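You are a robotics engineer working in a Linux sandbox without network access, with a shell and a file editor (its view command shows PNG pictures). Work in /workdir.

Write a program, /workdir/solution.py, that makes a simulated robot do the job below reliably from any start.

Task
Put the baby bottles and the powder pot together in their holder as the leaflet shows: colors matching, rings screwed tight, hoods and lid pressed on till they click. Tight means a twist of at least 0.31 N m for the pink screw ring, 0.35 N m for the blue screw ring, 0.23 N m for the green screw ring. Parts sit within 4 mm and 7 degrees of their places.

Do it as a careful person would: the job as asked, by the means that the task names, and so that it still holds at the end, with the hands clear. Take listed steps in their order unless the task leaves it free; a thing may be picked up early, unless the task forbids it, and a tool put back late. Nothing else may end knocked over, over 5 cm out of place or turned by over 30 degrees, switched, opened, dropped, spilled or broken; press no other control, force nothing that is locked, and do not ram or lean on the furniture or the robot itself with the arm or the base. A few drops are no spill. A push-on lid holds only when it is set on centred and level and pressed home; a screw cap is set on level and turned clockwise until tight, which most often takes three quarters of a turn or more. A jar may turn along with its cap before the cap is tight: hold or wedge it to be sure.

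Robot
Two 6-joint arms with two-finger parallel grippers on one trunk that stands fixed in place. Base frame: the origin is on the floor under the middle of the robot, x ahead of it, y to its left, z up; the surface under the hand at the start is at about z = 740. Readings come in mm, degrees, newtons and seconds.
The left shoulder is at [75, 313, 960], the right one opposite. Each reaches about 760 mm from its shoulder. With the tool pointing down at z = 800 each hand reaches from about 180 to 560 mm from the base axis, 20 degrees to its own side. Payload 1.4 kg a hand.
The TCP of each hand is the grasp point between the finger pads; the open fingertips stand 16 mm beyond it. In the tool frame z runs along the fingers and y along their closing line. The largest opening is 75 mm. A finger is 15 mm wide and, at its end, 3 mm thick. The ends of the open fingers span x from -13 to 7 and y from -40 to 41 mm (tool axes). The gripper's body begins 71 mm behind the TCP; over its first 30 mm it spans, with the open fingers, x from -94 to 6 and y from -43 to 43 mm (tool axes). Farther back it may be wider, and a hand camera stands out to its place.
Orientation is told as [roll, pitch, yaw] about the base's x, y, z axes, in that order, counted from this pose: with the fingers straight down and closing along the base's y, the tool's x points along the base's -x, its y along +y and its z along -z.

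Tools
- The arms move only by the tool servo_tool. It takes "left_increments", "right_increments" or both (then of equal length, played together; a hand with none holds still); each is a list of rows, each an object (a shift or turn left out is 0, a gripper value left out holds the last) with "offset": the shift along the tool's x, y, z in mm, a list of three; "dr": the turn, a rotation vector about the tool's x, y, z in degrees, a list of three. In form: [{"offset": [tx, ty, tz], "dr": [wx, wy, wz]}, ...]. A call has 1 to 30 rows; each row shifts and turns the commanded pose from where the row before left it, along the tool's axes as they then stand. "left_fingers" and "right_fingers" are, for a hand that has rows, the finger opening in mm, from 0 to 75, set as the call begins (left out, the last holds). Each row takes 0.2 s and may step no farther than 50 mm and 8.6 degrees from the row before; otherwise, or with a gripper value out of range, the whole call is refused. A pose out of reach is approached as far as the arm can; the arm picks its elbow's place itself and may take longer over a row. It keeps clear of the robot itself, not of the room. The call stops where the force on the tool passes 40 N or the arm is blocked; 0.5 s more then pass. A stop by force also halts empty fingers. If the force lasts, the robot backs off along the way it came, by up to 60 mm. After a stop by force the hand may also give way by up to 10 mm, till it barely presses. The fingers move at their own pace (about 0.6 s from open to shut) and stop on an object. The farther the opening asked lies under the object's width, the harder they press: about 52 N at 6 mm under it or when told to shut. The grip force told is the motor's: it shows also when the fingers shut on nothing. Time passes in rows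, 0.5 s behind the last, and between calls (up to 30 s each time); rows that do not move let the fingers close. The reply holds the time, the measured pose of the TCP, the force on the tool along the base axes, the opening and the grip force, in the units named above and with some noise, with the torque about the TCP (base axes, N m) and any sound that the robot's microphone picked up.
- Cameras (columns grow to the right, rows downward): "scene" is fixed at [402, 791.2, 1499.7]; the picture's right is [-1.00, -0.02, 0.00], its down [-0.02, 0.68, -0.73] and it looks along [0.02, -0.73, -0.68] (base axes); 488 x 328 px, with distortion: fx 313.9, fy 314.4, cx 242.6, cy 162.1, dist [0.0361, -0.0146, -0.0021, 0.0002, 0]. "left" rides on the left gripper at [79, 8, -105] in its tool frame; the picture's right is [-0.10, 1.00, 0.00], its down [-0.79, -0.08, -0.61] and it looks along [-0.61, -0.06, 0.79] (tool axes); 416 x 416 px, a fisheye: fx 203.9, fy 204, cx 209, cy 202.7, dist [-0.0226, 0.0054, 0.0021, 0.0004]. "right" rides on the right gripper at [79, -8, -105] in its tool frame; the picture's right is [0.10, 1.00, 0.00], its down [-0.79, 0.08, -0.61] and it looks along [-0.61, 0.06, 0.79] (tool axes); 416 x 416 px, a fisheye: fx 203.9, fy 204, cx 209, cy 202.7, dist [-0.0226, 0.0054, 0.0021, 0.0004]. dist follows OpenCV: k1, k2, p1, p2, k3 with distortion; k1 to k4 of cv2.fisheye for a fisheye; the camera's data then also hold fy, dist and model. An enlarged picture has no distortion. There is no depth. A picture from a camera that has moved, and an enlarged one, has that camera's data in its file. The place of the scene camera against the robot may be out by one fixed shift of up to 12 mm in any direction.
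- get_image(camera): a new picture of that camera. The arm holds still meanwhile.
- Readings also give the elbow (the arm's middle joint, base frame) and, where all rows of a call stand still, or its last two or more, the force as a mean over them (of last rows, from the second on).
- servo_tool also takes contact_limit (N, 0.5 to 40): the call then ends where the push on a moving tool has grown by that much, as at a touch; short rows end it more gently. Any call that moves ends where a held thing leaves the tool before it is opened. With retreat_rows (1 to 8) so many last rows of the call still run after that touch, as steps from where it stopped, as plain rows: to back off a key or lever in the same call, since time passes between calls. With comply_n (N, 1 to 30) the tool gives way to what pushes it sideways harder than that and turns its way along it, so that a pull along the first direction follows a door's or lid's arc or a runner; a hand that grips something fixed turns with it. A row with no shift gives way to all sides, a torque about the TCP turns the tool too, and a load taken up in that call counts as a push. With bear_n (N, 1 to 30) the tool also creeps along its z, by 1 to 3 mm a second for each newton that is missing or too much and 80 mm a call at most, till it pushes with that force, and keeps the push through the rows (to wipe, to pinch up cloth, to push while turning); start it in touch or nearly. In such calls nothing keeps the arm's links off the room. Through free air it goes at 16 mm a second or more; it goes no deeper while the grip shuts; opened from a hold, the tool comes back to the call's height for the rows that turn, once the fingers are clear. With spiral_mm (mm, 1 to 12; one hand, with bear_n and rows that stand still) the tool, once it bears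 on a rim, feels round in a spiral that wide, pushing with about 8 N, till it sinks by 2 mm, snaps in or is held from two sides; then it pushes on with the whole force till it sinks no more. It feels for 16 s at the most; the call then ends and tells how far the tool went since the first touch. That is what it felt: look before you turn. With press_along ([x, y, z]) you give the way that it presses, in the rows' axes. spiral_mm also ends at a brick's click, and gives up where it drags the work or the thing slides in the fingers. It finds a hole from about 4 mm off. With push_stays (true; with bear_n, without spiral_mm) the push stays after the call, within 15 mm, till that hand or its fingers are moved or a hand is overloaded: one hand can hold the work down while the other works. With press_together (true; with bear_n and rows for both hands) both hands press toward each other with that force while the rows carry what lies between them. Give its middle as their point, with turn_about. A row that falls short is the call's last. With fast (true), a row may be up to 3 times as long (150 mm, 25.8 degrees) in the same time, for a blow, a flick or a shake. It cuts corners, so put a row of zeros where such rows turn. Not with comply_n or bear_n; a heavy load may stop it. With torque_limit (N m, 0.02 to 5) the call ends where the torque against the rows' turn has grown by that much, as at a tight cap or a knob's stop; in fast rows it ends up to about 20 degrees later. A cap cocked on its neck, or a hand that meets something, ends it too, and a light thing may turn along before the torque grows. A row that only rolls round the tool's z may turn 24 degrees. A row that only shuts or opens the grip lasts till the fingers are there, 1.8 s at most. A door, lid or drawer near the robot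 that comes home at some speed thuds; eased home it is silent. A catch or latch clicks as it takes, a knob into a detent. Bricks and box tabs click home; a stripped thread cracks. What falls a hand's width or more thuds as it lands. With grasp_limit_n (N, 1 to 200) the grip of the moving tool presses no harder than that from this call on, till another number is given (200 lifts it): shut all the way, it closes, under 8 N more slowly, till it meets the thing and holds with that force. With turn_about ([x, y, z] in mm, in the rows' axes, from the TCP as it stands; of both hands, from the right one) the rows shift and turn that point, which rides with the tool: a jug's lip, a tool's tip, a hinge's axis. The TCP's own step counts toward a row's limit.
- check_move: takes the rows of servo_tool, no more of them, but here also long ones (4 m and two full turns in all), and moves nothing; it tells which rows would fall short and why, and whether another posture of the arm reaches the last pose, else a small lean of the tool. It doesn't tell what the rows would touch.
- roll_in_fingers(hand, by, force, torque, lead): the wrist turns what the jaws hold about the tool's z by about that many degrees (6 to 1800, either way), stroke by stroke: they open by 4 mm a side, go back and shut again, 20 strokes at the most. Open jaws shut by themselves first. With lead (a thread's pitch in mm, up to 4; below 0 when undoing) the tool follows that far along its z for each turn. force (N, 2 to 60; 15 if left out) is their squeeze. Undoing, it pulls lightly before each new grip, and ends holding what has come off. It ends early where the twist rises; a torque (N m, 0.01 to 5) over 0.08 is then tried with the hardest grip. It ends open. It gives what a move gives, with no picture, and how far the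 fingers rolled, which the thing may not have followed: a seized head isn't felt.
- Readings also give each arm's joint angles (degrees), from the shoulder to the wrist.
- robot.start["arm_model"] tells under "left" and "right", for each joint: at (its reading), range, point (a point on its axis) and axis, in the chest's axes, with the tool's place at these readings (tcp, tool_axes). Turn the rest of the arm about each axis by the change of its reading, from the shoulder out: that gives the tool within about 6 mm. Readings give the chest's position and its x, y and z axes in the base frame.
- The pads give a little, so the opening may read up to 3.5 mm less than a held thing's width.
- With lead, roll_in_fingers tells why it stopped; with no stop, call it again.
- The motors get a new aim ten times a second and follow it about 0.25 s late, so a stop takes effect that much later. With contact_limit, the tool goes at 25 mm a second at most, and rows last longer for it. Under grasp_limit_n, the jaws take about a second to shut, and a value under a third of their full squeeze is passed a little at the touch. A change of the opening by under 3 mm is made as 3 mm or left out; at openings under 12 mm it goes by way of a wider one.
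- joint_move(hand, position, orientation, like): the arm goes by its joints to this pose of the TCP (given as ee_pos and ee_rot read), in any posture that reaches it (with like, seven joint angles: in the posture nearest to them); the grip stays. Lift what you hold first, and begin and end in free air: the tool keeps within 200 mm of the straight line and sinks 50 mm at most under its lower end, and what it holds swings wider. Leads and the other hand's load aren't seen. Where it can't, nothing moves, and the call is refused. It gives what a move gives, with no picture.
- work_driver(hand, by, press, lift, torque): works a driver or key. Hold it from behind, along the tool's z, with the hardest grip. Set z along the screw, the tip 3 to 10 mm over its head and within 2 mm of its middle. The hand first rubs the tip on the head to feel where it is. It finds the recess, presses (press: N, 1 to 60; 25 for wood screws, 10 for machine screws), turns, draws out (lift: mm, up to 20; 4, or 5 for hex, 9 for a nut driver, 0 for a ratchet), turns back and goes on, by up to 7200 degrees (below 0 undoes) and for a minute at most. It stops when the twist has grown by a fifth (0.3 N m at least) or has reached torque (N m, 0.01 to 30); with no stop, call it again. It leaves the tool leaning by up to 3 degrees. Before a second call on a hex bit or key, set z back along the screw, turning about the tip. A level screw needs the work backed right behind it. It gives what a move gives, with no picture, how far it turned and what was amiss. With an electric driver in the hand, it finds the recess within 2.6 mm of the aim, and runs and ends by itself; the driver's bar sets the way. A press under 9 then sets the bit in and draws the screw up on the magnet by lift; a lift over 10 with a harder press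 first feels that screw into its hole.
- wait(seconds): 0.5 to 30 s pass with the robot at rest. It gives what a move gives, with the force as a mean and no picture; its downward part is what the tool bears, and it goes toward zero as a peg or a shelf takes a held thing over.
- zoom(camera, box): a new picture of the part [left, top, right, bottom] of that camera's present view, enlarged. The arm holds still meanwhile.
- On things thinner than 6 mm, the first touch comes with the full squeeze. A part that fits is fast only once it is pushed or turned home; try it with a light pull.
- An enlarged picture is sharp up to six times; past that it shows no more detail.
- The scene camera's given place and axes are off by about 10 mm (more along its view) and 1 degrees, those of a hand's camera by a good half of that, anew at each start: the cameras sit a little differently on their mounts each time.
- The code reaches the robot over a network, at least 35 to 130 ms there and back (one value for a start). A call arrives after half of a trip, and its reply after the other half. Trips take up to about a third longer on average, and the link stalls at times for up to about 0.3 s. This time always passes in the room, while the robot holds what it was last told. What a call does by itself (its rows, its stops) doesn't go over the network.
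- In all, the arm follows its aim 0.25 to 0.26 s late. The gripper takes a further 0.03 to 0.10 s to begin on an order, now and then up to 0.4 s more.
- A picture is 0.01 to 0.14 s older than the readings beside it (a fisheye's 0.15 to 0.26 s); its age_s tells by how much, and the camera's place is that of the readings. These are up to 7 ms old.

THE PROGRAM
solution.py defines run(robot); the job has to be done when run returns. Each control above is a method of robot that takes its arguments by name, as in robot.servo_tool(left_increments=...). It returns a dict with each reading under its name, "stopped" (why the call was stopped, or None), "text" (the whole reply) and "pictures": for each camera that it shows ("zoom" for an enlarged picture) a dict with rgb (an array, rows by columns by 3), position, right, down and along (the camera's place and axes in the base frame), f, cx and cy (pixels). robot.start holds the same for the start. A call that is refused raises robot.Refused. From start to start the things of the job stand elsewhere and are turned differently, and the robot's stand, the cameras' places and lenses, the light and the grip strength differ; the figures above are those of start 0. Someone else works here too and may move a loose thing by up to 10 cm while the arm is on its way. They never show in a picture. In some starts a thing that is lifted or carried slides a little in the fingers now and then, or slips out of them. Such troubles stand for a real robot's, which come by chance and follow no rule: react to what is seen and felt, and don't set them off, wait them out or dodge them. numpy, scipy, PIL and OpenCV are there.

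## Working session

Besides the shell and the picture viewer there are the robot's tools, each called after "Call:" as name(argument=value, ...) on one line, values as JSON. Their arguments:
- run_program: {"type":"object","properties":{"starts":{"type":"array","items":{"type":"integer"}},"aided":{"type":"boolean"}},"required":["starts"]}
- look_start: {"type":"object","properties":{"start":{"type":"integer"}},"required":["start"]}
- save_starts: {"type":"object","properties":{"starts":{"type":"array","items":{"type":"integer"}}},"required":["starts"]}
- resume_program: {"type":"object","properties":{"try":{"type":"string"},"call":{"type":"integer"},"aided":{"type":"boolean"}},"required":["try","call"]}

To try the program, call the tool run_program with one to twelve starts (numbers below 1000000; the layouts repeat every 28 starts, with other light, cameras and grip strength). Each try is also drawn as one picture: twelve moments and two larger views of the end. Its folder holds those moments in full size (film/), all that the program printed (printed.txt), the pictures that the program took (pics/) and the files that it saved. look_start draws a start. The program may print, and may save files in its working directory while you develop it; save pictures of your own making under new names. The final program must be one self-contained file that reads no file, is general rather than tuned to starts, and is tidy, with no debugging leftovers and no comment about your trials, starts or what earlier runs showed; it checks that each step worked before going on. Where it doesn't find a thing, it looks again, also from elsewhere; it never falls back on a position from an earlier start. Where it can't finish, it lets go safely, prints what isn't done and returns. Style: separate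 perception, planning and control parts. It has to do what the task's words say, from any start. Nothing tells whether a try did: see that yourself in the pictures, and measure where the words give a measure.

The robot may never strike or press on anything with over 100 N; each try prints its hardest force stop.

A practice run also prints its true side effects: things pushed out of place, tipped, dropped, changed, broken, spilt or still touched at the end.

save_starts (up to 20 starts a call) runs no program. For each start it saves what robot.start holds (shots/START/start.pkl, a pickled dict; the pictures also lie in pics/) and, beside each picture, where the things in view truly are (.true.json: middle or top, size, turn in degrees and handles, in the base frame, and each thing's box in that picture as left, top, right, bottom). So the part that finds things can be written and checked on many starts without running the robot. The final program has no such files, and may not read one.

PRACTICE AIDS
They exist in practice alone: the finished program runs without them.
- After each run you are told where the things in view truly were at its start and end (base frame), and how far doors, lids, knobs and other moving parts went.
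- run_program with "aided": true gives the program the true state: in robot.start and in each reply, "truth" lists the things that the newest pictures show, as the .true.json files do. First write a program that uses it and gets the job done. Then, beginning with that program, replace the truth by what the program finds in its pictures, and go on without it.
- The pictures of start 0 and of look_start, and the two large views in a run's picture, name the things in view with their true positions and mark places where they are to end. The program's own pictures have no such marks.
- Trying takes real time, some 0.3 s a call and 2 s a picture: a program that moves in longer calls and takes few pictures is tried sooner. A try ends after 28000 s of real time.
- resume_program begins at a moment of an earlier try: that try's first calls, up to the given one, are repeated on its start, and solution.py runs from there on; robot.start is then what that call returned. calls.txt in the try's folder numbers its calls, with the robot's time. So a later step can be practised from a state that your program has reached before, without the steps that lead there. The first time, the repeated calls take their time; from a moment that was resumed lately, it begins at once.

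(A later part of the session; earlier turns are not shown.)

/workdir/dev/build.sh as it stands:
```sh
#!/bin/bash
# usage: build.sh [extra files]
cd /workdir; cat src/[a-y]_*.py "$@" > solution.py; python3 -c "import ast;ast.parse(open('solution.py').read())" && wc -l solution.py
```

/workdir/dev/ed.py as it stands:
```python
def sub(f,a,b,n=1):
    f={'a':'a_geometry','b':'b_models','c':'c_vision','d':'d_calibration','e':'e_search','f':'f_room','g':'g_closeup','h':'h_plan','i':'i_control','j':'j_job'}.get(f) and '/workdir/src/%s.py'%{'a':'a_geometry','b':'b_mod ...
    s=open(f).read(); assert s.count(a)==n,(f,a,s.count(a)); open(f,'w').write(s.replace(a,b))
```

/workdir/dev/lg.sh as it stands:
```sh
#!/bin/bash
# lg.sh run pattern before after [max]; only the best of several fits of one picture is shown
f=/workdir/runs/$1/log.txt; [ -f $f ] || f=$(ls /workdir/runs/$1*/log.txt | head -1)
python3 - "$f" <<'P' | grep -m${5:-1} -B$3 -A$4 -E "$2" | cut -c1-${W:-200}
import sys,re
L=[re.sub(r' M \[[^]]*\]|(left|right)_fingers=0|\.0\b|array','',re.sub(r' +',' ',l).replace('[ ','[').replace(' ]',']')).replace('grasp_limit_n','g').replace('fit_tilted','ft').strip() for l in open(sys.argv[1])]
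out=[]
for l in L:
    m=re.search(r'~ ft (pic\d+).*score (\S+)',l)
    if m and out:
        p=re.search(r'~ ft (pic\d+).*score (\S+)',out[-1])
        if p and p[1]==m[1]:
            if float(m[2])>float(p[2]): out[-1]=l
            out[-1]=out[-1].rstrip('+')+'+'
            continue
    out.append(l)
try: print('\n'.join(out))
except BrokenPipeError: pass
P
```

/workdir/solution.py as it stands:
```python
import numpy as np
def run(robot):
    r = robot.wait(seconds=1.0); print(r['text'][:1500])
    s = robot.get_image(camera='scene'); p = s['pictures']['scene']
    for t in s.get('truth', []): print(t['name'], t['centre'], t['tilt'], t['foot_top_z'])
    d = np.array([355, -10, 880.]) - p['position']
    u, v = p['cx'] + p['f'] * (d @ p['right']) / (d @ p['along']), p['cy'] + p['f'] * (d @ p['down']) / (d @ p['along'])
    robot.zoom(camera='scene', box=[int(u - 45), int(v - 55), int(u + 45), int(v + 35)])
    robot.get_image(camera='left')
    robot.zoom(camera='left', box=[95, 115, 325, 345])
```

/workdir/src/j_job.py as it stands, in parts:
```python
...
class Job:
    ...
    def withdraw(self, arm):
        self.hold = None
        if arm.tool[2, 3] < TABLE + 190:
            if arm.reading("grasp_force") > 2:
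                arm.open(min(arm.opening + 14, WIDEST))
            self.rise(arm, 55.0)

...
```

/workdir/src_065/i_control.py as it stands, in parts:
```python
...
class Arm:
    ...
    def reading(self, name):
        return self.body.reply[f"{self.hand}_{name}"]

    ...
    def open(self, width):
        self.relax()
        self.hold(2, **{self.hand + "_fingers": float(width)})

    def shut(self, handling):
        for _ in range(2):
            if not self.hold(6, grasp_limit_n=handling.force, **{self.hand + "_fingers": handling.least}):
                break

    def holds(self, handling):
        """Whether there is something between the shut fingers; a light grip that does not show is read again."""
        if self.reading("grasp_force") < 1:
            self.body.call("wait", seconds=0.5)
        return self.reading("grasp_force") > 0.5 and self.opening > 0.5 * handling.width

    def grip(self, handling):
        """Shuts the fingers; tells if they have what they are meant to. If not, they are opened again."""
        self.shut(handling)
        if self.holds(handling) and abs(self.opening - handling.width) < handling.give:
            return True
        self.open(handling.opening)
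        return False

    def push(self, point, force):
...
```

```bash
cd /workdir; W=190 dev/lg.sh 066_start235 MISHAP 14 6 3 2>/dev/null; sed -n 1,261p src/b_models.py | grep -n -i -A32 "class Handling"
```

```text
1155.6 #671 is_down True
1155.6 #671 lowered [-1. -0.2 2.9]
1155.6 #671 is_down True
1155.6 #671 lowered [-1. -0.2 2.9]
1155.6 #671 lower_on -> ([383.9 -80.2 746.9], True)
1157.4 #672 . push r 0 T[381.3 -81. 864.6] yaw -14 lean -1 F [-0.2, 0, 4.2] w 50.7
1160.3 #674 inspect R green feeder@[381.7 -80.9 856.]/0 [383.9 -80.2 746.9]
1160.3 #675 ~ ft pic187 green feeder@[382. -81.6 858.8]/0 d[-1.8 -1.4 3.9] score 0.74 [green screw ring [385, -82, 860] yaw -167 tilt 0 z[849, 871]]
1160.3 #675 === step, cpu 152
1160.3 #675 take R Carry(right blue ring@[779.7 -262.7 755.]/0 SPARE lean 55 -> rest [498. -280. 755.] lean 55 cost 5.5)
1167.8 #679 ~ judge pic189 Sight 0.92 blue ring@[790.4 -270.4 760.6]/0 d[10.7 -7.7 5.6] [blue screw ring [781, -265, 751] yaw 176 tilt 0 z[740, 761]]
1183.2 #684 DESC [-1.7 -1.2 -3.] q3 26 droop [-0.1 -0.5 0.8 -0.4 -0. -0.1] calls 5 grace 0
1183.2 #685 ~ judge pic190 Sight 0.82 blue ring@[793.4 -272.8 760.9]/0 d[3. -2.3 0.3] [blue screw ring [781, -264, 751] yaw 176 tilt 0 z[740, 761]]
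1194.1 #688 . r 6 g=25  T[787.2 -276.4 779.4] yaw 10 lean 58 F [-0.69, -0.05, 0.09] w 0 gf 43.7
1201.7 #690 MISHAP the fingers did not get hold of it
1201.7 #690 let_go
1203.3 #691 === step, cpu 155
1203.3 #691 take R Carry(right blue ring@[779.7 -262.7 755.]/0 SPARE lean 55 -> rest [498. -280. 755.] lean 55 cost 7)
1208.8 #695 ~ judge pic192 Sight 0.00 blue ring@[780.3 -263.2 754.8]/0 d[0.7 -0.5 -0.2] [blue screw ring [774, -262, 816] yaw 178 tilt 2 z[804, 828]]
1208.8 #695 ~ judge pic192 Sight 0.00 blue ring@[780.5 -263. 754.7]/0 d[0.2 0.1 -0.1] [blue screw ring [774, -262, 816] yaw 178 tilt 2 z[804, 828]]
1208.8 #695 ~ judge pic192 Sight 0.00 blue ring@[777.8 -263.9 755.9]/0 d[5.5 1.7 -3.9] [blue screw ring [774, -262, 816] yaw 178 tilt 2 z[804, 828]]
1208.8 #695 ~ judge pic192 Sight 0.00 blue ring@[764.2 -268. 764.4]/0 d[0.1 -0.1 -0.3] [blue screw ring [774, -262, 816] yaw 178 tilt 2 z[804, 828]]
1208.8 #695 ~ judge pic192 Sight 0.00 blue ring@[784.2 -261.1 752.5]/0 d[-4.2 -0.3 2.7] [blue screw ring [774, -262, 816] yaw 178 tilt 2 z[804, 828]]
1208.8 #695 MISHAP it is not where it was seen before
1208.8 #695 let_go
1210.9 #696 === step, cpu 159
1210.9 #696 look_round
1215.9 #698 . r 18 right_fingers=23.6 T[232.3 -470.3 996.9] yaw -34 lean 2 F [-0.6, 1.2, 0] w 23 gf 0 thud
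1257.2 #729 let_go
1257.2 #729 === step, cpu 168
```

```bash
cd /workdir; cat src/h_plan.py | sed -n 1,330p
```

```text
# =============================================================================
# Planning
# =============================================================================

SPINS = np.arange(0.0, 360.0, 10.0)
BLOCKER_COST = 8.0
HOP_COST = 3.0
ROLLING = ("bottle", "feeder", "pot", "hood")
TWIST = 50.0
STAND_OFF = 140.0
OTHER = {"left": "right", "right": "left"}


@dataclass
class Handling:
    """How a kind of part is gripped and set in its place."""
    height: float   # of the grip on the part's axis
    depth: float    # of the grip beyond the TCP
    floor: float    # the height on the part that the fingertips stay over
    width: float
    opening: float
    force: float
    early: float    # how far over its last height it is let go
    gate: float     # how far over that it has to be centred
    lift: float     # how far over that it is clear of its stack
    leeway: float   # how far over that it may seem to be when it is in its place
    ease: float     # the lean of the tool that begins to make setting it in place harder
    leans: tuple = ((-60, 70),)
    skew: float = 0.0   # of the fingers' closing line against the square to the part's axis
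    least: float = 0.0   # the opening that the fingers shut to at most
    give: float = 4.0   # by how much the opening may differ from the width
    care: float = 1.0   # how much an awkward posture counts when it is set in its place

    def __post_init__(self):
        self.lean = np.concatenate([np.arange(low, high + 1, 2.5) for low, high in self.leans])
        lean = self.lean[:, None] + 0 * SPINS
        tip = (FINGERTIP - self.depth) * np.cos(np.radians(lean)) + 8.0 * np.abs(np.sin(np.radians(lean)))
        height = np.maximum(self.height, self.floor + tip)
        rotations = about(2, SPINS) @ about(0, self.skew) @ tool_rotation(0.0, lean)
        self.grasps = pose(height[..., None] * Z, rotations) @ pose(-self.depth * Z)


HANDLING = {
    "bottle": Handling(72.0, 8.0, 0.0, 51.3, 68, 40, 0.0, 30, 55, 12.0, 28),
    "pot": Handling(40.0, 8.0, 30.0, 51.5, 68, 40, 0.0, 30, 55, 12.0, 28),
    "vent": Handling(87.5, 8.0, 0.0, 33.5, 48, 22, 8.0, 9, 100, 5.0, 40, ((-110, 135),)),
    "teat": Handling(9.0, 10.5, 9.0, 22.4, 44, 8, 7.0, 10, 33, 5.5, 9, least=22.0, give=2.4, care=2.5),
    "ring": Handling(7.0, 10.5, 2.5, 51.3, 66, 45, 6.4, 16, 62, 6.5, 15),
    "feeder": Handling(107.5, 8.0, 96.0, 51.3, 66, 59, 0.0, 30, 55, 12.0, 22),
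    "hood": Handling(24.0, 6.0, 10.0, 50.3, 66, 40, 0.0, 13, 56, 7.5, 14, give=8.0),
    "lid": Handling(7.0, 10.5, 2.5, 51.3, 66, 59, 0.0, 13, 40, 6.0, 14),
    "well": Handling(12.0, 8.0, 5.0, 63.7, 74, 59, 0.0, 0, 45, 0.0, 45),
}
# Grips that only serve to bring a part out of a tight or a far place: a vent's tube, its head with the very
# fingertips, a ring's collar, a teat's tip, and the side of what has fallen over.
SPARE_GRIPS = {
    **{kind: [replace(HANDLING[kind], leans=((-135, -62.5), (72.5, 135)))] for kind in ROLLING},
    "vent": [Handling(48.0, 11.5, 0.0, 7.4, 24, 22, 0.0, 0, 0, 0.0, 45, ((-135, -65), (82.5, 135))),
             *(replace(HANDLING["vent"], depth=10.5, opening=45, skew=skew) for skew in (-12.0, 12.0))],
    "ring": [Handling(18.0, 10.0, 16.0, 43.0, 58, 25, 0.0, 0, 0, 0.0, 45, ((-60, 57.5),))],
    "teat": [Handling(29.0, 11.0, 0.0, 10.0, 32, 8, 0.0, 0, 0, 0.0, 45, give=6.0)],
}
# The second hand's grip on a feeder's body while the ring is tightened.
STEADYING = Handling(42.0, 1.0, 0.0, 51.3, 75, 59, 0.0, 0, 0, 0.0, 0, ((-90, -90),))


class Mishap(Exception):
    """A step did not go as planned."""


@dataclass
class Carry:
    """One hand takes a part and sets it down. grasp is the tool in the part's frame, end the tool's last pose."""
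    hand: str
    part: Part
    handling: Handling
    lean: float
    grasp: np.ndarray
    goal: Part
    end: np.ndarray
    cost: float


@dataclass
class Hold:
    """A part in a hand. inside is its pose in tool axes now, taken the same at first, origin its former pose."""
    hand: str
    part: Part
    handling: Handling
    inside: np.ndarray
    taken: np.ndarray
    origin: np.ndarray

    @property
    def foot(self):
        return self.inside[:3, 3]

    @property
    def skin(self):
        """The load's surface in tool axes; a well stands for the whole holder."""
        offsets = WELL_OFFSETS - WELL_OFFSETS[WELL_ORDER.index(self.part.colour)] if self.part.kind == "well" else [0]
        return np.vstack([apply(self.inside, self.part.shape.skin + offset * X) for offset in offsets])


def approach_height(part):
    """How far over its grasp the open fingers are clear of a part."""
    handling = HANDLING[part.kind]
    if part.axis[2] < 0.9:
        return max(45.0, part.shape.radius + 36)
    return max(handling.lift, 45.0, part.shape.height - handling.height + 22)


def strain(points):
    """A quick guess, for each hand, of how awkward it is to work at points on the table."""
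    radius = np.array([length(flat(points - arm_base(hand))) for hand in SIDE])
    return (np.maximum(radius - 440, 0) / 90) ** 2 + (np.maximum(290 - radius, 0) / 60) ** 2


def cheapest(costs):
    return min(own.min() for own in costs.values())


def longest_run(flags):
    """First index and length of the longest run of true flags round a circle."""
    twice = np.r_[flags, flags]
    return max(((i, int(np.argmin(np.r_[twice[i:i + len(flags)], False]))) for i in range(len(flags))),
               key=lambda run: run[1])


def hands_apart(hand, tools, other_tool):
    """The gap between the two open hands, for each pose of one of them."""
    (own, own_radii), (other, other_radii) = (gripper_balls(h, WIDEST) for h in (hand, OTHER[hand]))
    distances = length(apply(tools, own)[:, :, None] - apply(other_tool, other))
    return (distances - other_radii - own_radii[:, None]).min((1, 2))


def paced(hand, route, speed):
    """Joint angles along a route, one set for each row of at most speed mm."""
    knots = np.linspace(0, len(route) - 1, 24 * (len(route) - 1) + 1)
    fine = np.stack([np.interp(knots, np.arange(len(route)), column) for column in route.T], 1)
    poses = forward(hand, fine)
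    steps = inverse(poses[:-1]) @ poses[1:]
    cost = np.maximum(length(steps[:, :3, 3]), 6.0 * length(turn_vector(steps[:, :3, :3])))
    done = np.r_[0, np.cumsum(cost + 1e-6)]
    count = int(np.ceil(done[-1] / speed))
    count += min(count - 1, 2)
    pace = np.minimum(np.minimum(np.arange(1, count + 1), np.arange(count, 0, -1)), 3.0)
    marks = np.cumsum(pace) / pace.sum() * done[-1]
    return np.stack([np.interp(marks, done, column) for column in fine.T], 1)


class Planner:
    """Chooses grasps, resting places and ways for the arms.

    site holds the wells as they are to stand, stacks the kinds of part that go into each, and failed the carries
    that went wrong, so that they are next tried in another way. grace is by how much the margins are narrowed.
    """

    def __init__(self, models, room, parts):
        self.models, self.room, self.parts = models, room, parts
        self.site, self.stacks, self.failed, self.grace = self.wells, dict(STACKS), [], 0.0
        self.front = min(part.centre[0] for part in parts)

    @property
    def wells(self):
        return [part for part in self.parts if part.kind == "well"]

    def others(self, *parts):
        return [other for other in self.parts if other not in parts]

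    def moving_with(self, part):
        return self.wells if part.kind == "well" else [part]

    def stack(self, well):
        return [well] + sorted((p for p in self.parts if p.well is well), key=lambda p: STEPS.index(p.kind))

    def later(self, part, well):
        """What will stand round a part when its turn comes."""
        step = STEPS.index(part.kind)
        stacks = [Part(kind, own.colour, pose()).seated(own) for own in self.site for kind in self.stacks[own.colour]
                  if STEPS.index(kind) < step + (own is not well)]
        return self.site + stacks + [p for p in self.others(part) if p.loose and STEPS.index(p.kind) >= step]

    def gaps(self, hand, q, opening, obstacles, load=np.zeros((0, 3))):
        """How far the arm and its load stay from the table, the robot's body, the room and each obstacle."""
        middles, radii = gripper_balls(hand, opening)
        tools, joints = self.models[hand].tool(q), arm_chain(hand, q)[1]
        forearm = joints[:, 3:4] + np.array([[0.0], [0.25], [0.5]]) * (joints[:, 2:3] - joints[:, 3:4])
        points = np.concatenate([forearm, apply(tools, np.vstack([middles, load]))], 1)
        radii = np.r_[np.full(3, 38.0), radii, np.zeros(len(load))]
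        gaps = np.full((3 + len(obstacles), len(q)), 99.0)
        gaps[0] = (points[..., 2] - TABLE - radii).min(1)
        gaps[1] = (body_distance(points) - radii)[:, 3:].min(1)
        gaps[2] = (self.room.distance(points) - radii).min(1)
        for row, part in zip(gaps[3:], obstacles):
            near = (length(points[:, ::3] - part.centre) < 150).any(1)
            row[near] = (part.shape.distance(apply(inverse(part.pose), points[near])) - radii).min(1)
        return gaps

    def rate(self, hand, tools, lift, opening, obstacles, ease, under_way=False):
        """The cost of working at each tool pose, coming down from lift mm above it; inf where that can't be.

        A plan that is under way has narrower margins, so that it need not be given up for a small correction.
        """
        grace = min(self.grace + 3.0 * under_way, 6.0)
        q, high = self.models[hand].joints(tools), self.models[hand].nearest(shifted(tools, lift * Z), 2 * grace)
        room = np.minimum(joint_room(q), joint_room(high)) + grace / 2
        fit = (room > 2.5) & (np.minimum(q[..., 2], high[..., 2]) > 21 - grace) & (np.abs(tools[..., 2, 1]) < 0.65)
        costs = np.full(fit.shape, np.inf)
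        if fit.any():
            q, gaps = q[fit], self.gaps(hand, q[fit], opening, obstacles) + grace
            price = np.r_[np.inf, np.inf, [BLOCKER_COST if part.loose else np.inf for part in obstacles]]
            leaning = (angle_between(tools[fit][:, :3, 2], -Z) / ease) ** 2 + 6 * tools[fit][:, 2, 1] ** 2
            cramped = 1.5 * ramp(room[fit], 14, 2) ** 2 + 0.3 * (q[:, 5] / 90) ** 2
            stretched = 2 * ramp(q[:, 2], 55, 21) ** 2 + 4 * ramp(q[:, 2], 40, 21) ** 2
            crowded = (2 * ramp(gaps[1:], 16, 2) ** 2 + np.where(gaps[1:] < 2, price[:, None], 0)).sum(0)
            costs[fit] = np.where(gaps[0] < max(1.5, grace - 2), np.inf, leaning + cramped + stretched + crowded)
        return costs

    def picks(self, part, obstacles, handling=None):
        """For each hand, the costs of taking the part or of setting it down there, by lean and spin."""
        handling = handling or HANDLING[part.kind]
        tools = part.frame @ handling.grasps
        askew = np.abs(SPINS % 180 - 90) * (part.kind == "well")   # the holder is best gripped along its length
        tools[:, askew > 30] = np.nan
        if part.kind == "well":
            obstacles = obstacles + [part.at(part.pose @ pose(way * WELL_PITCH * X)) for way in (-1, 1)]
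        return {hand: self.rate(hand, tools, approach_height(part), handling.opening, obstacles, 45) + (askew / 15) ** 2
                for hand in SIDE}

    def seats(self, goal, obstacles):
        handling = HANDLING[goal.kind]
        tools = shifted(goal.frame @ handling.grasps, handling.early * Z)
        blind = 4 * ramp(handling.lean, 58, 75)[:, None]   # the camera then looks past the stack
        return {hand: handling.care * self.rate(hand, tools, handling.lift, handling.opening, obstacles, handling.ease)
                + blind for hand in SIDE}

    def still_fits(self, carry):
        """Whether a carry's grasp can be taken as things now stand."""
        part, opening = carry.part, carry.handling.opening
        obstacles = [p.at(p.pose, fixed=True) for p in self.others(*self.moving_with(part))]
        tools = (part.frame @ carry.grasp)[None]
        return np.isfinite(self.rate(carry.hand, tools, 30.0, opening, obstacles, 45, True)[0])

    def stance(self, hold, goal, now):
        """The tool pose that sets a held part down at its goal, not far from the pose now; None if there is none."""
        handling, spins = hold.handling, np.arange(0.0, 1 if goal.kind == "well" else 360, 5.0)
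        tools = goal.frame @ pose(rotation=about(2, spins)) @ inverse(hold.inside)
        tips = apply(tools[0], gripper_balls(hold.hand, handling.width)[0])[:, 2].min()
        tools = shifted(tools, Z * (handling.early if goal.well else np.clip(TABLE + 2 - tips, 0, 8)))
        obstacles = [p.at(p.pose, fixed=True) for p in self.others(*self.moving_with(hold.part))]
        lift, ease = (handling.lift, handling.ease) if goal.well else (30.0, 45)
        costs = self.rate(hold.hand, tools, lift, handling.opening, obstacles, ease, True)
        costs += angle_between(tools[:, :3, 0], now[:3, 0]) / 120
        return tools[costs.argmin()] if np.isfinite(costs.min()) else None

    def refuge(self, hold, now):
        """A tool pose that puts a held part back where it was, or else on a free place of the table."""
        part = hold.part.at(hold.origin)
        back = [[part]] if part.skin[:, 2].min() < TABLE + 12 else []
        free = list(itertools.islice(self.resting_places(hold.part), 60 * part.loose))
        places = free + back if part.kind == "teat" else back + free   # a teat is best taken anew from an easy place
        stances = (self.stance(replace(hold, inside=inside), rest, now)
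                   for inside in (hold.inside, hold.taken) for ways in places for rest in ways)
        return next((tool for tool in stances if tool is not None), None)

    def touch(self, part):
        """The hand and the tool pose with which shut fingertips best rest on a part's top."""
        top = part.foot + part.shape.height * Z
        tools = pose(top, tool_rotation(SPINS, np.arange(0.0, 41.0, 5.0)[:, None])) @ pose(-FINGERTIP * Z)
        obstacles = [other for other in self.others(part) if other.well is not part.well]
        costs = {hand: self.rate(hand, tools, 30.0, 0.0, obstacles, 15) for hand in SIDE}
        hand = min(costs, key=lambda own: costs[own].min())
        if np.isinf(costs[hand].min()):
            raise Mishap("there is no room to press it")
        return hand, tools.reshape(-1, 4, 4)[costs[hand].argmin()]

    def viewpoint(self, hold, hover, top, tried):
        """A new tool pose near hover from which the camera looks down on a stack's top, past what the hand holds."""
        model, gripper = self.models[hold.hand], gripper_blocks(hold.handling.width)
        offsets = [radius * direction(SPINS[::3]) + height * Z for radius, height in ((52, 5), (52, 40), (30, 40))]
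        tools = shifted(hover, np.vstack(offsets + [5 * Z]))
        q, rim = model.joints(tools), top.centre + (top.shape.radius + 4) * direction(SPINS[::2])
        gaps = self.gaps(hold.hand, np.nan_to_num(q), hold.handling.width, self.others(hold.part), hold.skin).min(0)
        costs = 3 * ramp(joint_room(q), 8, 0) + 99 * (joint_room(q) < 0) + 20 * ramp(gaps, 16, 0) ** 2
        costs += sum(2.0 * (length((tools - tool)[:, :3, 3]) < 40) for tool in tried)
        for index, tool in enumerate(tools):
            camera = tool @ model.mount
            sight = top.centre - camera[:3, 3]
            bodies = [(block, tool) for block in gripper] + [(hold.part.shape, tool @ hold.inside)]
            askew = ((angle_between(sight, -Z) - 14) / 22) ** 2 + (angle_between(sight, camera[:3, 2]) / 45) ** 4
            costs[index] += askew + 6 * occluded(camera[:3, 3], rim, bodies).mean() + (tool - hover)[2, 3] / 60
        return tools[costs.argmin()]

    def join(self, part, picks, goal, places, handling=None):
        """The best carry. Both ends share the lean; only for the holder they share the spin, too."""
        handling, options = handling or HANDLING[part.kind], []
        for hand in SIDE:
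            rest = places[hand] if part.kind == "well" else places[hand].min(1, keepdims=True)
            total = picks[hand] + rest
            for failed in (carry for carry in self.failed if carry.part is part and carry.hand == hand):
                total = total + 1.5 * ramp(np.abs(handling.lean - failed.lean), 12, 0)[:, None]
            row, spin = np.unravel_index(total.argmin(), total.shape)
            last = spin if part.kind == "well" else places[hand][row].argmin()
            end = shifted(goal.frame @ handling.grasps[row, last], handling.early * Z * bool(goal.well))
            options.append(Carry(hand, part, handling, handling.lean[row], handling.grasps[row, spin], goal, end,
                                 total[row, spin]))
        return min(options, key=lambda carry: carry.cost)

    def resting_places(self, part, well=None, reserved=np.zeros((0, 3))):
        """Free places on the table for a part on its way to a well, the most promising first."""
        spots = np.array(box(np.arange(self.front, 620, 22.0), np.arange(-500, 501, 22.0), [TABLE]))
        taken = np.vstack([other.skin for other in self.others(part) + self.site] + [reserved])
        margin = np.minimum(length(flat(spots[:, None] - taken)).min(1), self.room.space(spots) + 6) - part.shape.reach
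        promise = ((strain(part.centre)[:, None] + 0.4 * strain(spots)).min(0) + length(spots - part.centre) / 600
                   + (strain((well or part).foot)[:, None] + strain(spots)).min(0) + 2 * ramp(margin, 70, 15) ** 2)
        lying = part.kind == "vent" or part.kind in ROLLING and abs(part.axis[2]) < 0.9
        promise[(margin < 18) | (length(flat(spots - part.centre)) < 45) & (not lying)] = np.inf
        while np.isfinite(promise.min()):
            spot = spots[promise.argmin()]
            promise[length(spots - spot) < 40] = np.inf
            ways = [part.at(resting_pose(spot - part.shape.centre[2] * direction(azimuth), azimuth,
                                         *(FALLEN_RESTS | USUAL_RESTS)[part.kind][0]))
                    for azimuth in SPINS[::2] if lying]
            yield [part.at(pose(spot))][:part.kind != "vent"] + [
                way for way in ways
                if self.room.space(way.skin).min() > 10 and length(flat(way.skin[:, None] - taken)).min() > 14]
```

```bash
cd /workdir; cat src/h_plan.py | sed -n 330,530p; cat src/g_closeup.py
```

```text
    def hop(self, part, reserved=np.zeros((0, 3))):
        """The carry to a resting place from which the part gets to its well best, at the cost of both."""
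        well, others = self.well_for(part), self.others(part)
        grips = [(handling, self.picks(part, others, handling))
                 for handling in [HANDLING[part.kind]] + SPARE_GRIPS.get(part.kind, [])]
        handling, picks = min(grips, key=lambda grip: cheapest(grip[1]) + 3 * (grip is not grips[0]))
        later, goal = self.later(part, well), part.seated(well)
        seats, options = self.seats(goal, later), []
        for ways in itertools.islice(self.resting_places(part, well, reserved), 50 * np.isfinite(cheapest(picks))):
            for rest in ways:
                carry = self.join(part, picks, rest, self.picks(rest, others, handling), handling)
                if np.isfinite(carry.cost):
                    carry.cost += min(self.join(rest, self.picks(rest, later), goal, seats).cost, 15.0)
                    options.append(carry)
            if len(options) >= (10 if part.axis[2] > 0.9 and part.kind != "vent" else 40):
                break
        return min(options, key=lambda carry: carry.cost, default=None)

    def well_for(self, part):
        """The well that a loose part is meant for: the one it is over, or else by its rank from right to left."""
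        alike = sorted((p for p in self.parts if p.loose and p.name == part.name), key=lambda p: p.centre[1])
        filled = [p.well.colour for p in self.parts if p.kind == part.kind and p.well]
        colours = [c for c in WELL_ORDER if (part.kind, part.colour) in kit({c: self.stacks[c]}) and c not in filled]
        wells = sorted((well for well in self.site if well.colour in colours), key=lambda well: well.foot[1])
        under = [w for w in wells if length(flat(w.foot - part.centre)) < 22 and part.centre[2] > TABLE + 70]
        return (under + [wells[alike.index(part)]])[0]

    def unblocked(self, carry, depth=0):
        """The carry itself or, where a loose part is in its way, the carry that takes that one aside."""
        if carry is None or not np.isfinite(carry.cost) or depth > 3:
            raise Mishap("there is no way to take it")
        obstacles = [part for part in self.others(carry.part) if part.loose]
        tools = np.array([carry.part.frame @ carry.grasp, carry.end])
        opening = carry.handling.opening
        gaps = self.gaps(carry.hand, self.models[carry.hand].joints(tools), opening, obstacles)[3:].min(1)
        if gaps.min(initial=99) >= 2:
            return carry
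        blocker = obstacles[gaps.argmin()]
        reserved = apply(tools, gripper_balls(carry.hand, opening)[0]).reshape(-1, 3)
        return self.unblocked(self.hop(blocker, reserved), depth + 1)

    def somehow(self, plan, *arguments):
        """What a way of planning yields, with narrower margins if nothing else helps."""
        for grace in (0.0, 2.5, 5.0):
            self.grace = grace
            with suppress(Mishap):
                return plan(*arguments)
        raise Mishap("there is no way to take it")

    def next_carry(self, part, hops):
        """The next carry on a loose part's way into the holder; hops tells how many it has had."""
        well, others = self.well_for(part), self.others(part)
        picks, goal = self.picks(part, others), part.seated(well)
        carry = self.join(part, picks, goal, self.seats(goal, others))
        if carry.cost > HOP_COST * (1 + hops) + cheapest(picks) or np.isinf(carry.cost):
            hop = self.hop(part)
            if hop and hop.cost + HOP_COST * (1 + hops) < carry.cost:
                carry = hop
        return self.unblocked(carry)

    def rescue(self):
        """A carry that brings out a part which could not be taken once the holder is filled, if there is one."""
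        for part in (p for p in self.parts if p.loose):
            well = self.well_for(part)
            later = cheapest(self.picks(part, self.later(part, well)))
            if later > 5 and later > 2 + cheapest(self.picks(part, self.others(part))):
                return self.unblocked(self.hop(part))
        return None

    def site_costs(self, feet):
        """For holders whose wells stand at the given feet, a guess of what the job would cost."""
        radius = np.array([length(flat(feet - arm_base(hand))) for hand in SIDE])
        screwing = ((np.maximum(radius - 440, 0) / 45) ** 2 + (np.maximum(290 - radius, 0) / 30) ** 2).min(0)
        costs = screwing[:, :3].sum(1) + 3 * (ramp(self.room.distance(feet + 60 * Z), 130, 50) ** 2).sum(1)
        for part in (p for p in self.parts if p.loose):
            there = strain(feet[:, WELL_ORDER.index(self.well_for(part).colour)])
            direct = (np.maximum(strain(part.centre)[:, None], there) + 2 * there).min(0)
            costs += np.minimum(direct, HOP_COST + strain(part.centre).min() + 2 * there.min(0))
            gap = length(flat(feet[:, :, None] - part.skin[::3])).min((1, 2)) - 50
            costs += HOP_COST * np.where(gap < 6, 1.0, 0.2 * ramp(gap, 50, 6))
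        return costs

    def holder_carry(self):
        """Chooses where the holder is to stand and tells the next carry toward that; none if it stands well."""
        wells = self.site = self.wells
        poses = np.array(box(np.arange(self.front, 540, 15.0), np.arange(-300, 301, 20.0), np.arange(-180, 180, 10.0)))
        feet = flat(poses)[:, None] + WELL_OFFSETS[:, None] * direction(poses[:, 2:]) + wells[0].foot[2] * Z
        swing = np.abs(wrap(poses[:, 2] - heading(wells[0].pose[:3, 0])))
        keep = (self.room.space(feet).min(1) > 48) & (swing < 115) & (feet[..., 0].min(1) >= self.front)
        costs = self.site_costs(feet[keep]) + 2 * HOP_COST + swing[keep] / 60
        staying = self.site_costs(np.array([[well.foot for well in wells]]))[0]
        picks = {index: self.picks(wells[index], self.others(*wells)) for index in (1, 2)}
        for place in poses[keep][np.argsort(costs)[:min(200, np.sum(costs < staying))]]:
            site = holder_wells(flat(place), place[2])
            in_way = [part for part in self.others(*wells)
                      if min(length(flat(part.skin - well.foot)).min() for well in site) < 56]
            rest = [part for part in self.others(*wells, *in_way)]
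            carry = min((self.join(wells[i], picks[i], site[i], self.picks(site[i], rest)) for i in picks),
                        key=lambda option: option.cost)
            if np.isfinite(carry.cost):
                self.site = site
                if not in_way:
                    return self.unblocked(carry)
                return self.unblocked(self.hop(in_way[0]))
        if staying > costs.min(initial=np.inf) + 25:
            raise Mishap("the holder is out of reach")
        return None

    @staticmethod
    def detours(start, goal):
        """Ways between two sets of joint angles, from the straight one to those that rise or draw the arm in."""
        up = np.array([0, -1, 0, 1, 0, 0])
        rises = sorted(itertools.product((0, 6, 13, 22), repeat=2), key=sum)
        for first, second in rises:
            yield [start + first * up, goal + second * up]
        for drawn_in in ([10, 90, 70], [-8, 85, 80]):
            for first, second in rises:
                middle = [np.r_[q[0], drawn_in, 90, q[5]] for q in (start, goal)]
                yield [start + first * up, *middle, goal + second * up]

    def route(self, hand, start, goal, opening, obstacles, load, upright=None):
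        """Joint angles on the clearest way through the air. upright is an axis of the tool that has to stay so."""
        model, best = self.models[hand], (-np.inf, None)
        for knots in self.detours(start, goal):
            knots = np.clip(knots, JOINT_MIN + 1, JOINT_MAX - 1)
            path = np.vstack([start, paced(hand, np.vstack([start, knots, goal]), 20.0)])
            tools = model.tool(path)
            if upright is not None:
                level = model.joints(turned(tools, align(tools[:, :3, :3] @ upright, Z), tools[:, :3, 3]))[1:-1]
                path[1:-1] = np.where(joint_room(level)[:, None] > 0, level, path[1:-1])
            gaps = self.gaps(hand, path, opening, obstacles, load)
            gone = np.r_[0, np.cumsum(length(np.diff(tools[:, :3, 3], axis=0)))]
            wanted = np.minimum(gaps[:, :1] + 0.1 * gone, gaps[:, -1:] + 0.1 * (gone[-1] - gone)).clip(max=25)
            score = (gaps - wanted).min() + 3
            if score > best[0] + 1:
                best = (score, path[1:])
            if score >= 0:
                break
        return best[1]

    def stroke(self, ring, hands=SIDE):
        """The hand and the tool poses of the best clockwise stroke round a ring."""
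        handling, options = HANDLING["ring"], []
        tools = ring.frame @ handling.grasps[np.isin(handling.lean, np.arange(0, 46, 5))]
        obstacles = [part for part in self.others(ring) if part.well is not ring.well]
        for hand in hands:
            for row, costs in zip(tools, self.rate(hand, tools, 50.0, handling.opening, obstacles, 20)):
                first, count = longest_run(costs < min(costs.min() + 3, BLOCKER_COST))
                run = (first + np.arange(count))[::-1][:19] % len(SPINS)
                if count > 4:
                    options.append((600 / (10 * len(run) - 10) + costs[run].mean(), hand, row[run]))
        if not options:
            raise Mishap("there is no room to turn it")
        return min(options, key=lambda option: option[0])[1:]

    def lifting(self, feeder):
        """The carry that takes a feeder out of its well and back into it."""
        others = self.others(feeder)
        return self.unblocked(self.join(feeder, self.picks(feeder, others), feeder, self.seats(feeder, others)))

    def margins(self, hand, tools, obstacles, load=np.zeros((0, 3))):
        """For each pose of the open hand, the lesser of the degrees left to its joints and of the mm left round it."""
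        q = self.models[hand].joints(tools)
        room = np.minimum(joint_room(q), np.nan_to_num(q[:, 2]) - 21)
        fit = room > 0
        if fit.any():
            room[fit] = np.minimum(room[fit], self.gaps(hand, q[fit], WIDEST, obstacles, load).min(0) - 15)
        return room

    def meeting(self, hold):
        """Where in the air a held feeder is best twisted: the pose of the tool that holds it and that of the other.

        The feeder leans toward the side of the hand on its ring, so that both hands come from above.
        """
        helper, obstacles, count = OTHER[hold.hand], self.others(hold.part), len(SPINS)
        grips, holds = pose(rotation=about(2, SPINS)) @ inverse(hold.inside), STEADYING.grasps[0]
        swept = (np.arange(count)[:, None] - np.arange(int(TWIST / 10) + 1)) % count
        apart = hands_apart(hold.hand, grips, holds[0])[swept].min(-1)
        apart = apart[(np.arange(count) - np.arange(count)[:, None]) % count]
        options = []
        for x, y, z, azimuth in itertools.product((340, 390), (-40, 40), (930, 985, 1040), (105, 125)):
            frame = pose([x, y, z], about(2, SIDE[hold.hand] * azimuth) @ about(1, 45)) @ pose(-hold.part.shape.centre)
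            twisting = self.margins(hold.hand, frame @ grips, obstacles, hold.skin)[swept].min(-1)
            steadying = np.min([self.margins(helper, frame @ holds @ pose(-back * Z), obstacles) + back / 20
                                for back in (0, STAND_OFF / 2, STAND_OFF)], 0)
            scores = np.minimum(np.minimum(steadying[:, None], twisting), apart - 12)
            spin, own = np.unravel_index(scores.argmax(), scores.shape)
            if scores.max() > 2:
                options.append((min(scores.max(), 14) - z / 40, frame @ grips[own], frame @ holds[spin]))
        if not options:
            raise Mishap("there is no room for both hands")
        return max(options, key=lambda option: option[0])[1:]


# =============================================================================
# Perception: close looks and things that have moved
# =============================================================================

# The radius and the height of a ring on each kind of part that shows its colour from above.
RIMS = {"well": (30, 26), "bottle": (26, 80), "pot": (22, 55), "vent": (13, 90), "teat": (9, 16), "ring": (21, 19),
        "feeder": (21, 120), "hood": (22, 40), "lid": (22, 12)}


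def framing(lens, camera, parts, margin, floor):
    """The square of a camera's view that holds what of the parts lies over a height, with a margin in mm."""
    points = np.vstack([part.skin for part in parts])
    points = apply(inverse(camera), points[points[:, 2] > floor])
    pixels = lens.project(points)
    low, high = pixels.min(0), pixels.max(0)
    half = np.clip(max(high - low) / 2 + margin * lens.focal[0] / length(points.mean(0)), 35, 130)
    middle = np.clip((low + high) / 2, half, lens.size - half)
    return np.round(np.r_[middle - half, middle + half]).astype(int).tolist()


def grounded(part):
    """The part's pose, put on the table unless it is seen well over it; a stretched arm sags and sees all too high."""
    gap = part.skin[:, 2].min() - TABLE
    return shifted(part.pose, -gap * Z) if gap < (16 if part.loose else 4) else part.pose


def misread(q, seen, part):
    """Whether a part only seems to lie elsewhere, as the readings of a stretched arm are least true."""
    return q[2] < 42 and length(flat(seen.centre - part.centre)) < 22


def shift_all(parts, motion):
    for part in parts:
        part.pose = pose(apply(motion, part.foot), turn(turn_vector(motion[:3, :3] @ part.pose[:3, :3])))


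def level_part(motion, point):
    """What a motion does within the table's plane, at a point."""
    return shifted(turned(pose(), about(2, heading(motion[:3, 0])), point), flat(apply(motion, point) - point))


def fit_tilted(picture, part, others, search, spread, tilt, axes=np.eye(3), pivot=None):
    """The part as it is fitted with the given freedom, and the score of that."""
    for _ in range(3 if part.kind == "vent" else 1):   # seen end on, a vent shows its tilt only faintly
        fit = fit_parts(picture, [part], search, spread, tilt, others, axes, pivot)
        part = part.at(fit.motion @ part.pose)
    return part, float(np.sqrt(fit.quality * overlap(picture, part, others)))


def fit_loose(picture, part, others):
    """The sighting of a part on the table, which may be nearer or farther than was thought."""
    best = first = judge(picture, part, 12.0, others, 2.0)
    for share in (0.0, -0.06, -0.12, 0.06):
        if best.score < 0.8:
            guess = first.part.at(shifted(first.part.pose, share * (part.centre - picture.eye)))
            sighting = judge(picture, guess, 12.0, others, 8.0)
            best = sighting if sighting.score > max(best.score, first.score + 0.08) else best
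    return best


def fit_held(picture, part, others):
    """The part as it truly sits between the fingers, where it may have slid, swung and been squashed."""
    axes, pivot = picture.tool[:3, :3], apply(picture.tool, 8.0 * Z)
    across = axes[:, 1] @ part.pose[:3, :3]
    soft = 0.6 * part.shape.soft < picture.opening < part.shape.soft - 0.8
    give = 1 - (picture.opening + 0.8) / part.shape.soft if soft else 0.0
    squash = pose(rotation=np.eye(3) - give * np.outer(across, across))

    def fitted(angle, search, spread, swing):
        guess = part.at(turned(part.pose, turn(angle * axes[:, 1]), pivot) @ squash)
        found, score = fit_tilted(picture, guess, others, search, spread, swing, axes, pivot)
        return part.at(found.pose @ np.linalg.inv(squash)), score

    vent, teat = part.kind == "vent", part.kind == "teat"
    best = fitted(0, 6.0, (3, 1, 2), 12.0 if vent else (0.7, 0.7 if teat else 3, 0.7))
    for angle in (0, -12, 12, -26, 26):
        if best[1] < 0.6:
            found, score = fitted(angle, 16.0, (10, 1, 10), 12.0 if vent else (2, 6, 2))
            best = max(best, (found, score - 0.15), key=lambda option: option[1])
    return best


def fit_seated(picture, part, others):
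    """The part as it sits on its stack, maybe askew, and the score of that."""
    best = fit_tilted(picture, part, others, 9.0, (6, 6, 4), (3, 3, 0))
    for angle in range(0, 360, 60):
        if best[1] < 0.55:
            guess = part.at(shifted(turned(part.pose, turn(22 * direction(angle)), part.foot), 6 * Z))
            found, score = fit_tilted(picture, guess, others, 14.0, (10, 10, 5), (9, 9, 0))
            best = max(best, (found, score - 0.08), key=lambda option: option[1])
    return best


def rim_search(picture, parts, middle):
    """The motion that best lays the parts' rims on their colours, within a hand's width of where they were."""
    cell = 4.0
    line, radii = cell * np.arange(-70, 71), cell * np.hypot(*np.indices((21, 21)) - 10)
    moves = np.array(box(line[42:-42], line[42:-42], np.arange(-60.0, 61.0, 3.0)))
    scores = 0.0
    for part in parts:
        (radius, height), offset = RIMS[part.kind], part.foot - middle
        pixels = picture.pixels(middle + np.reshape(box(line, line, [offset[2] + height]), (len(line), -1, 3)))
        rim = (np.abs(radii - radius) < 2.6).astype(np.float32)
        match = cv2.filter2D(sample(picture.paint(part), pixels) * picture.lens.covers(pixels), -1, rim / rim.sum())
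        places = moves + length(flat(offset)) * direction(heading(offset) + moves[:, 2])
        cells = np.round(places[:, :2] / cell).astype(int) + 70
        scores = scores + match[cells[:, 0], cells[:, 1]]
    move = moves[scores.argmax()]
    return shifted(turned(pose(), about(2, move[2]), middle), flat(move))


def follow_holder(picture, fixed, others):
    """Moves the wells and what is in them to where the picture shows them."""
    middle = np.mean([part.foot for part in fixed if part.kind == "well"], 0)

    def fitted(motion):
        fit = fit_parts(picture, [part.at(motion @ part.pose) for part in fixed], 9.0, (15, 15, 2), (0, 0, 4), others)
        return fit.quality, level_part(fit.motion @ motion, middle)

    shown = sum(outline(picture, part, others + [p for p in fixed if p is not part]).share
                for part in fixed if length(part.foot - picture.eye) < 430 and picture.sees(part.centre, -20))
    if shown > 1.5:
        best = fitted(pose())
        if best[0] < 0.45:
            quality, motion = fitted(rim_search(picture, fixed, middle))
            best = (quality, motion) if quality > best[0] + 0.08 else best
        if best[0] > 0.3:
            shift_all(fixed, best[1])


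def follow_part(picture, part, others):
    """Moves a loose part to where the picture shows it."""
    if (length(part.centre - picture.eye) > 430 or not picture.sees(part.centre, 15)
            or outline(picture, part, others).share < 0.7):
        return
    best = judge(picture, part, 8.0, others, 2.0)
    if best.score < 0.45:
        near = [s for s in detect(picture, [(part.kind, part.colour)], others, True)
                if length(s.part.centre - part.centre) < 150 and s.score > max(0.55, best.score + 0.2)]
        best = max([best] + near, key=lambda sighting: sighting.score)
    found = best.part
    gap, sight = found.skin[:, 2].min() - TABLE, found.centre - picture.eye
    vague = length(sight) > 230 and part.kind != "vent"   # its size in the picture hardly tells its distance
    place = shifted(found.pose, -gap / sight[2] * sight) if vague and 4 < gap < 25 else grounded(found)
    seen = part.at(place)
    if best.score > 0.55 and length(seen.centre - part.centre) > 5 and not misread(picture.q, seen, part):
        part.pose = place


def review(picture, parts, carried):
    """Brings the places of the parts that are not carried up to date with a wide picture."""
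    fixed = [part for part in parts if not part.loose and part not in carried]
    if fixed:
        follow_holder(picture, fixed, [p for p in parts if p not in fixed])
    for part in parts:
        if part.loose and part not in carried:
            follow_part(picture, part, [p for p in parts if p is not part])
```

```bash
cd /workdir/dev; cat > e2.py <<'E'
from ed import sub
sub('i', '''        """Shuts the fingers; tells if they have what they are meant to. If not, they are opened again."""
        self.shut(handling)
        if self.holds(handling) and abs(self.opening - handling.width) < handling.give:
            return True
        self.open(handling.opening)
        return False
''', '''        """Shuts the fingers; tells if they have what they are meant to. Anything else is let go again."""
        self.shut(handling)
        if self.holds(handling) and abs(self.opening - handling.width) < handling.give:
            return True
        if self.opening > 2:   # empty fingers stay shut, as their tips may be in a hole
            self.open(handling.opening)
        return False
''')
sub('j', '''            if arm.reading("grasp_force") > 2:
''', '''            if arm.reading("grasp_force") > 2 and arm.opening > 2:
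''')
E
PYTHONPATH=. python3 e2.py; cd ..; cat exp/zz.py; dev/build.sh exp/z_log.py exp/zz.py; wc -l solution.py; python3 -c "import ast;ast.parse(open('solution.py').read())"
```

```text
def yaws(job, arm, tag, colour):
    T=job.body.call('get_image',camera='scene').get('truth')
    if not T: return
    d={t['name']:t for t in T}
    r,b=d.get(colour+' screw ring'),d.get(colour+' baby bottle')
    s = 'TRUE %s' % tag
    if r and b: s+=' ring %s tilt %s/%s yaw %s/%s rel %s' % (r['centre'],r['tilt'],b['tilt'],r['yaw'],b['yaw'],(b['yaw']-r['yaw'])%360)
    else: s+=' '+str(list(d))[:200]
    log(s)
_tw = Job.twist
def _twist(self, arm, helper):
    c=self.hold.part.colour; first=inverse(helper.tool) @ arm.tool; axis=self.hold.inside[:3,2]
    if AIDED: yaws(self, arm, 'before', c)
    ax=self.hold.part.axis; t0=arm.tool
    def line(*a, **k):
        r = Arm.line(arm, *a, **k)
        log('TW rel %.1f torque %.2f helper %.2f push %.1f moved' % (-turn_vector((inverse(first) @ inverse(helper.tool) @ arm.tool)[:3, :3]) @ axis, arm.reading("ft_torque") @ ax, helper.reading("ft_torque") @ ax, arm.reading("ft_force") @ ax), (arm.tool-t0)[:3,3].round(), helper.opening, r)
        return r
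    arm.line = line
    try: r = _tw(self, arm, helper)
    finally: del arm.line
    if AIDED: yaws(self, arm, 'after', c)
    return r
Job.twist = _twist

_sc = Job.screw
def _screw(self, arm, stroke):
    def move(*a, **k):
        r = Arm.move(arm, *a, **k); log('SCREW end', (arm.tool-stroke[-1])[:3,3].round(1), turn_vector(stroke[-1][:3,:3].T@arm.tool[:3,:3]).round(1), 'F', arm.reading('ft_force'), 'M', arm.reading('ft_torque'), arm.opening, r); return r
    arm.move = move
    try: _sc(self, arm, stroke)
    finally: del arm.move
Job.screw = _screw
3057 solution.py
3057 solution.py
```

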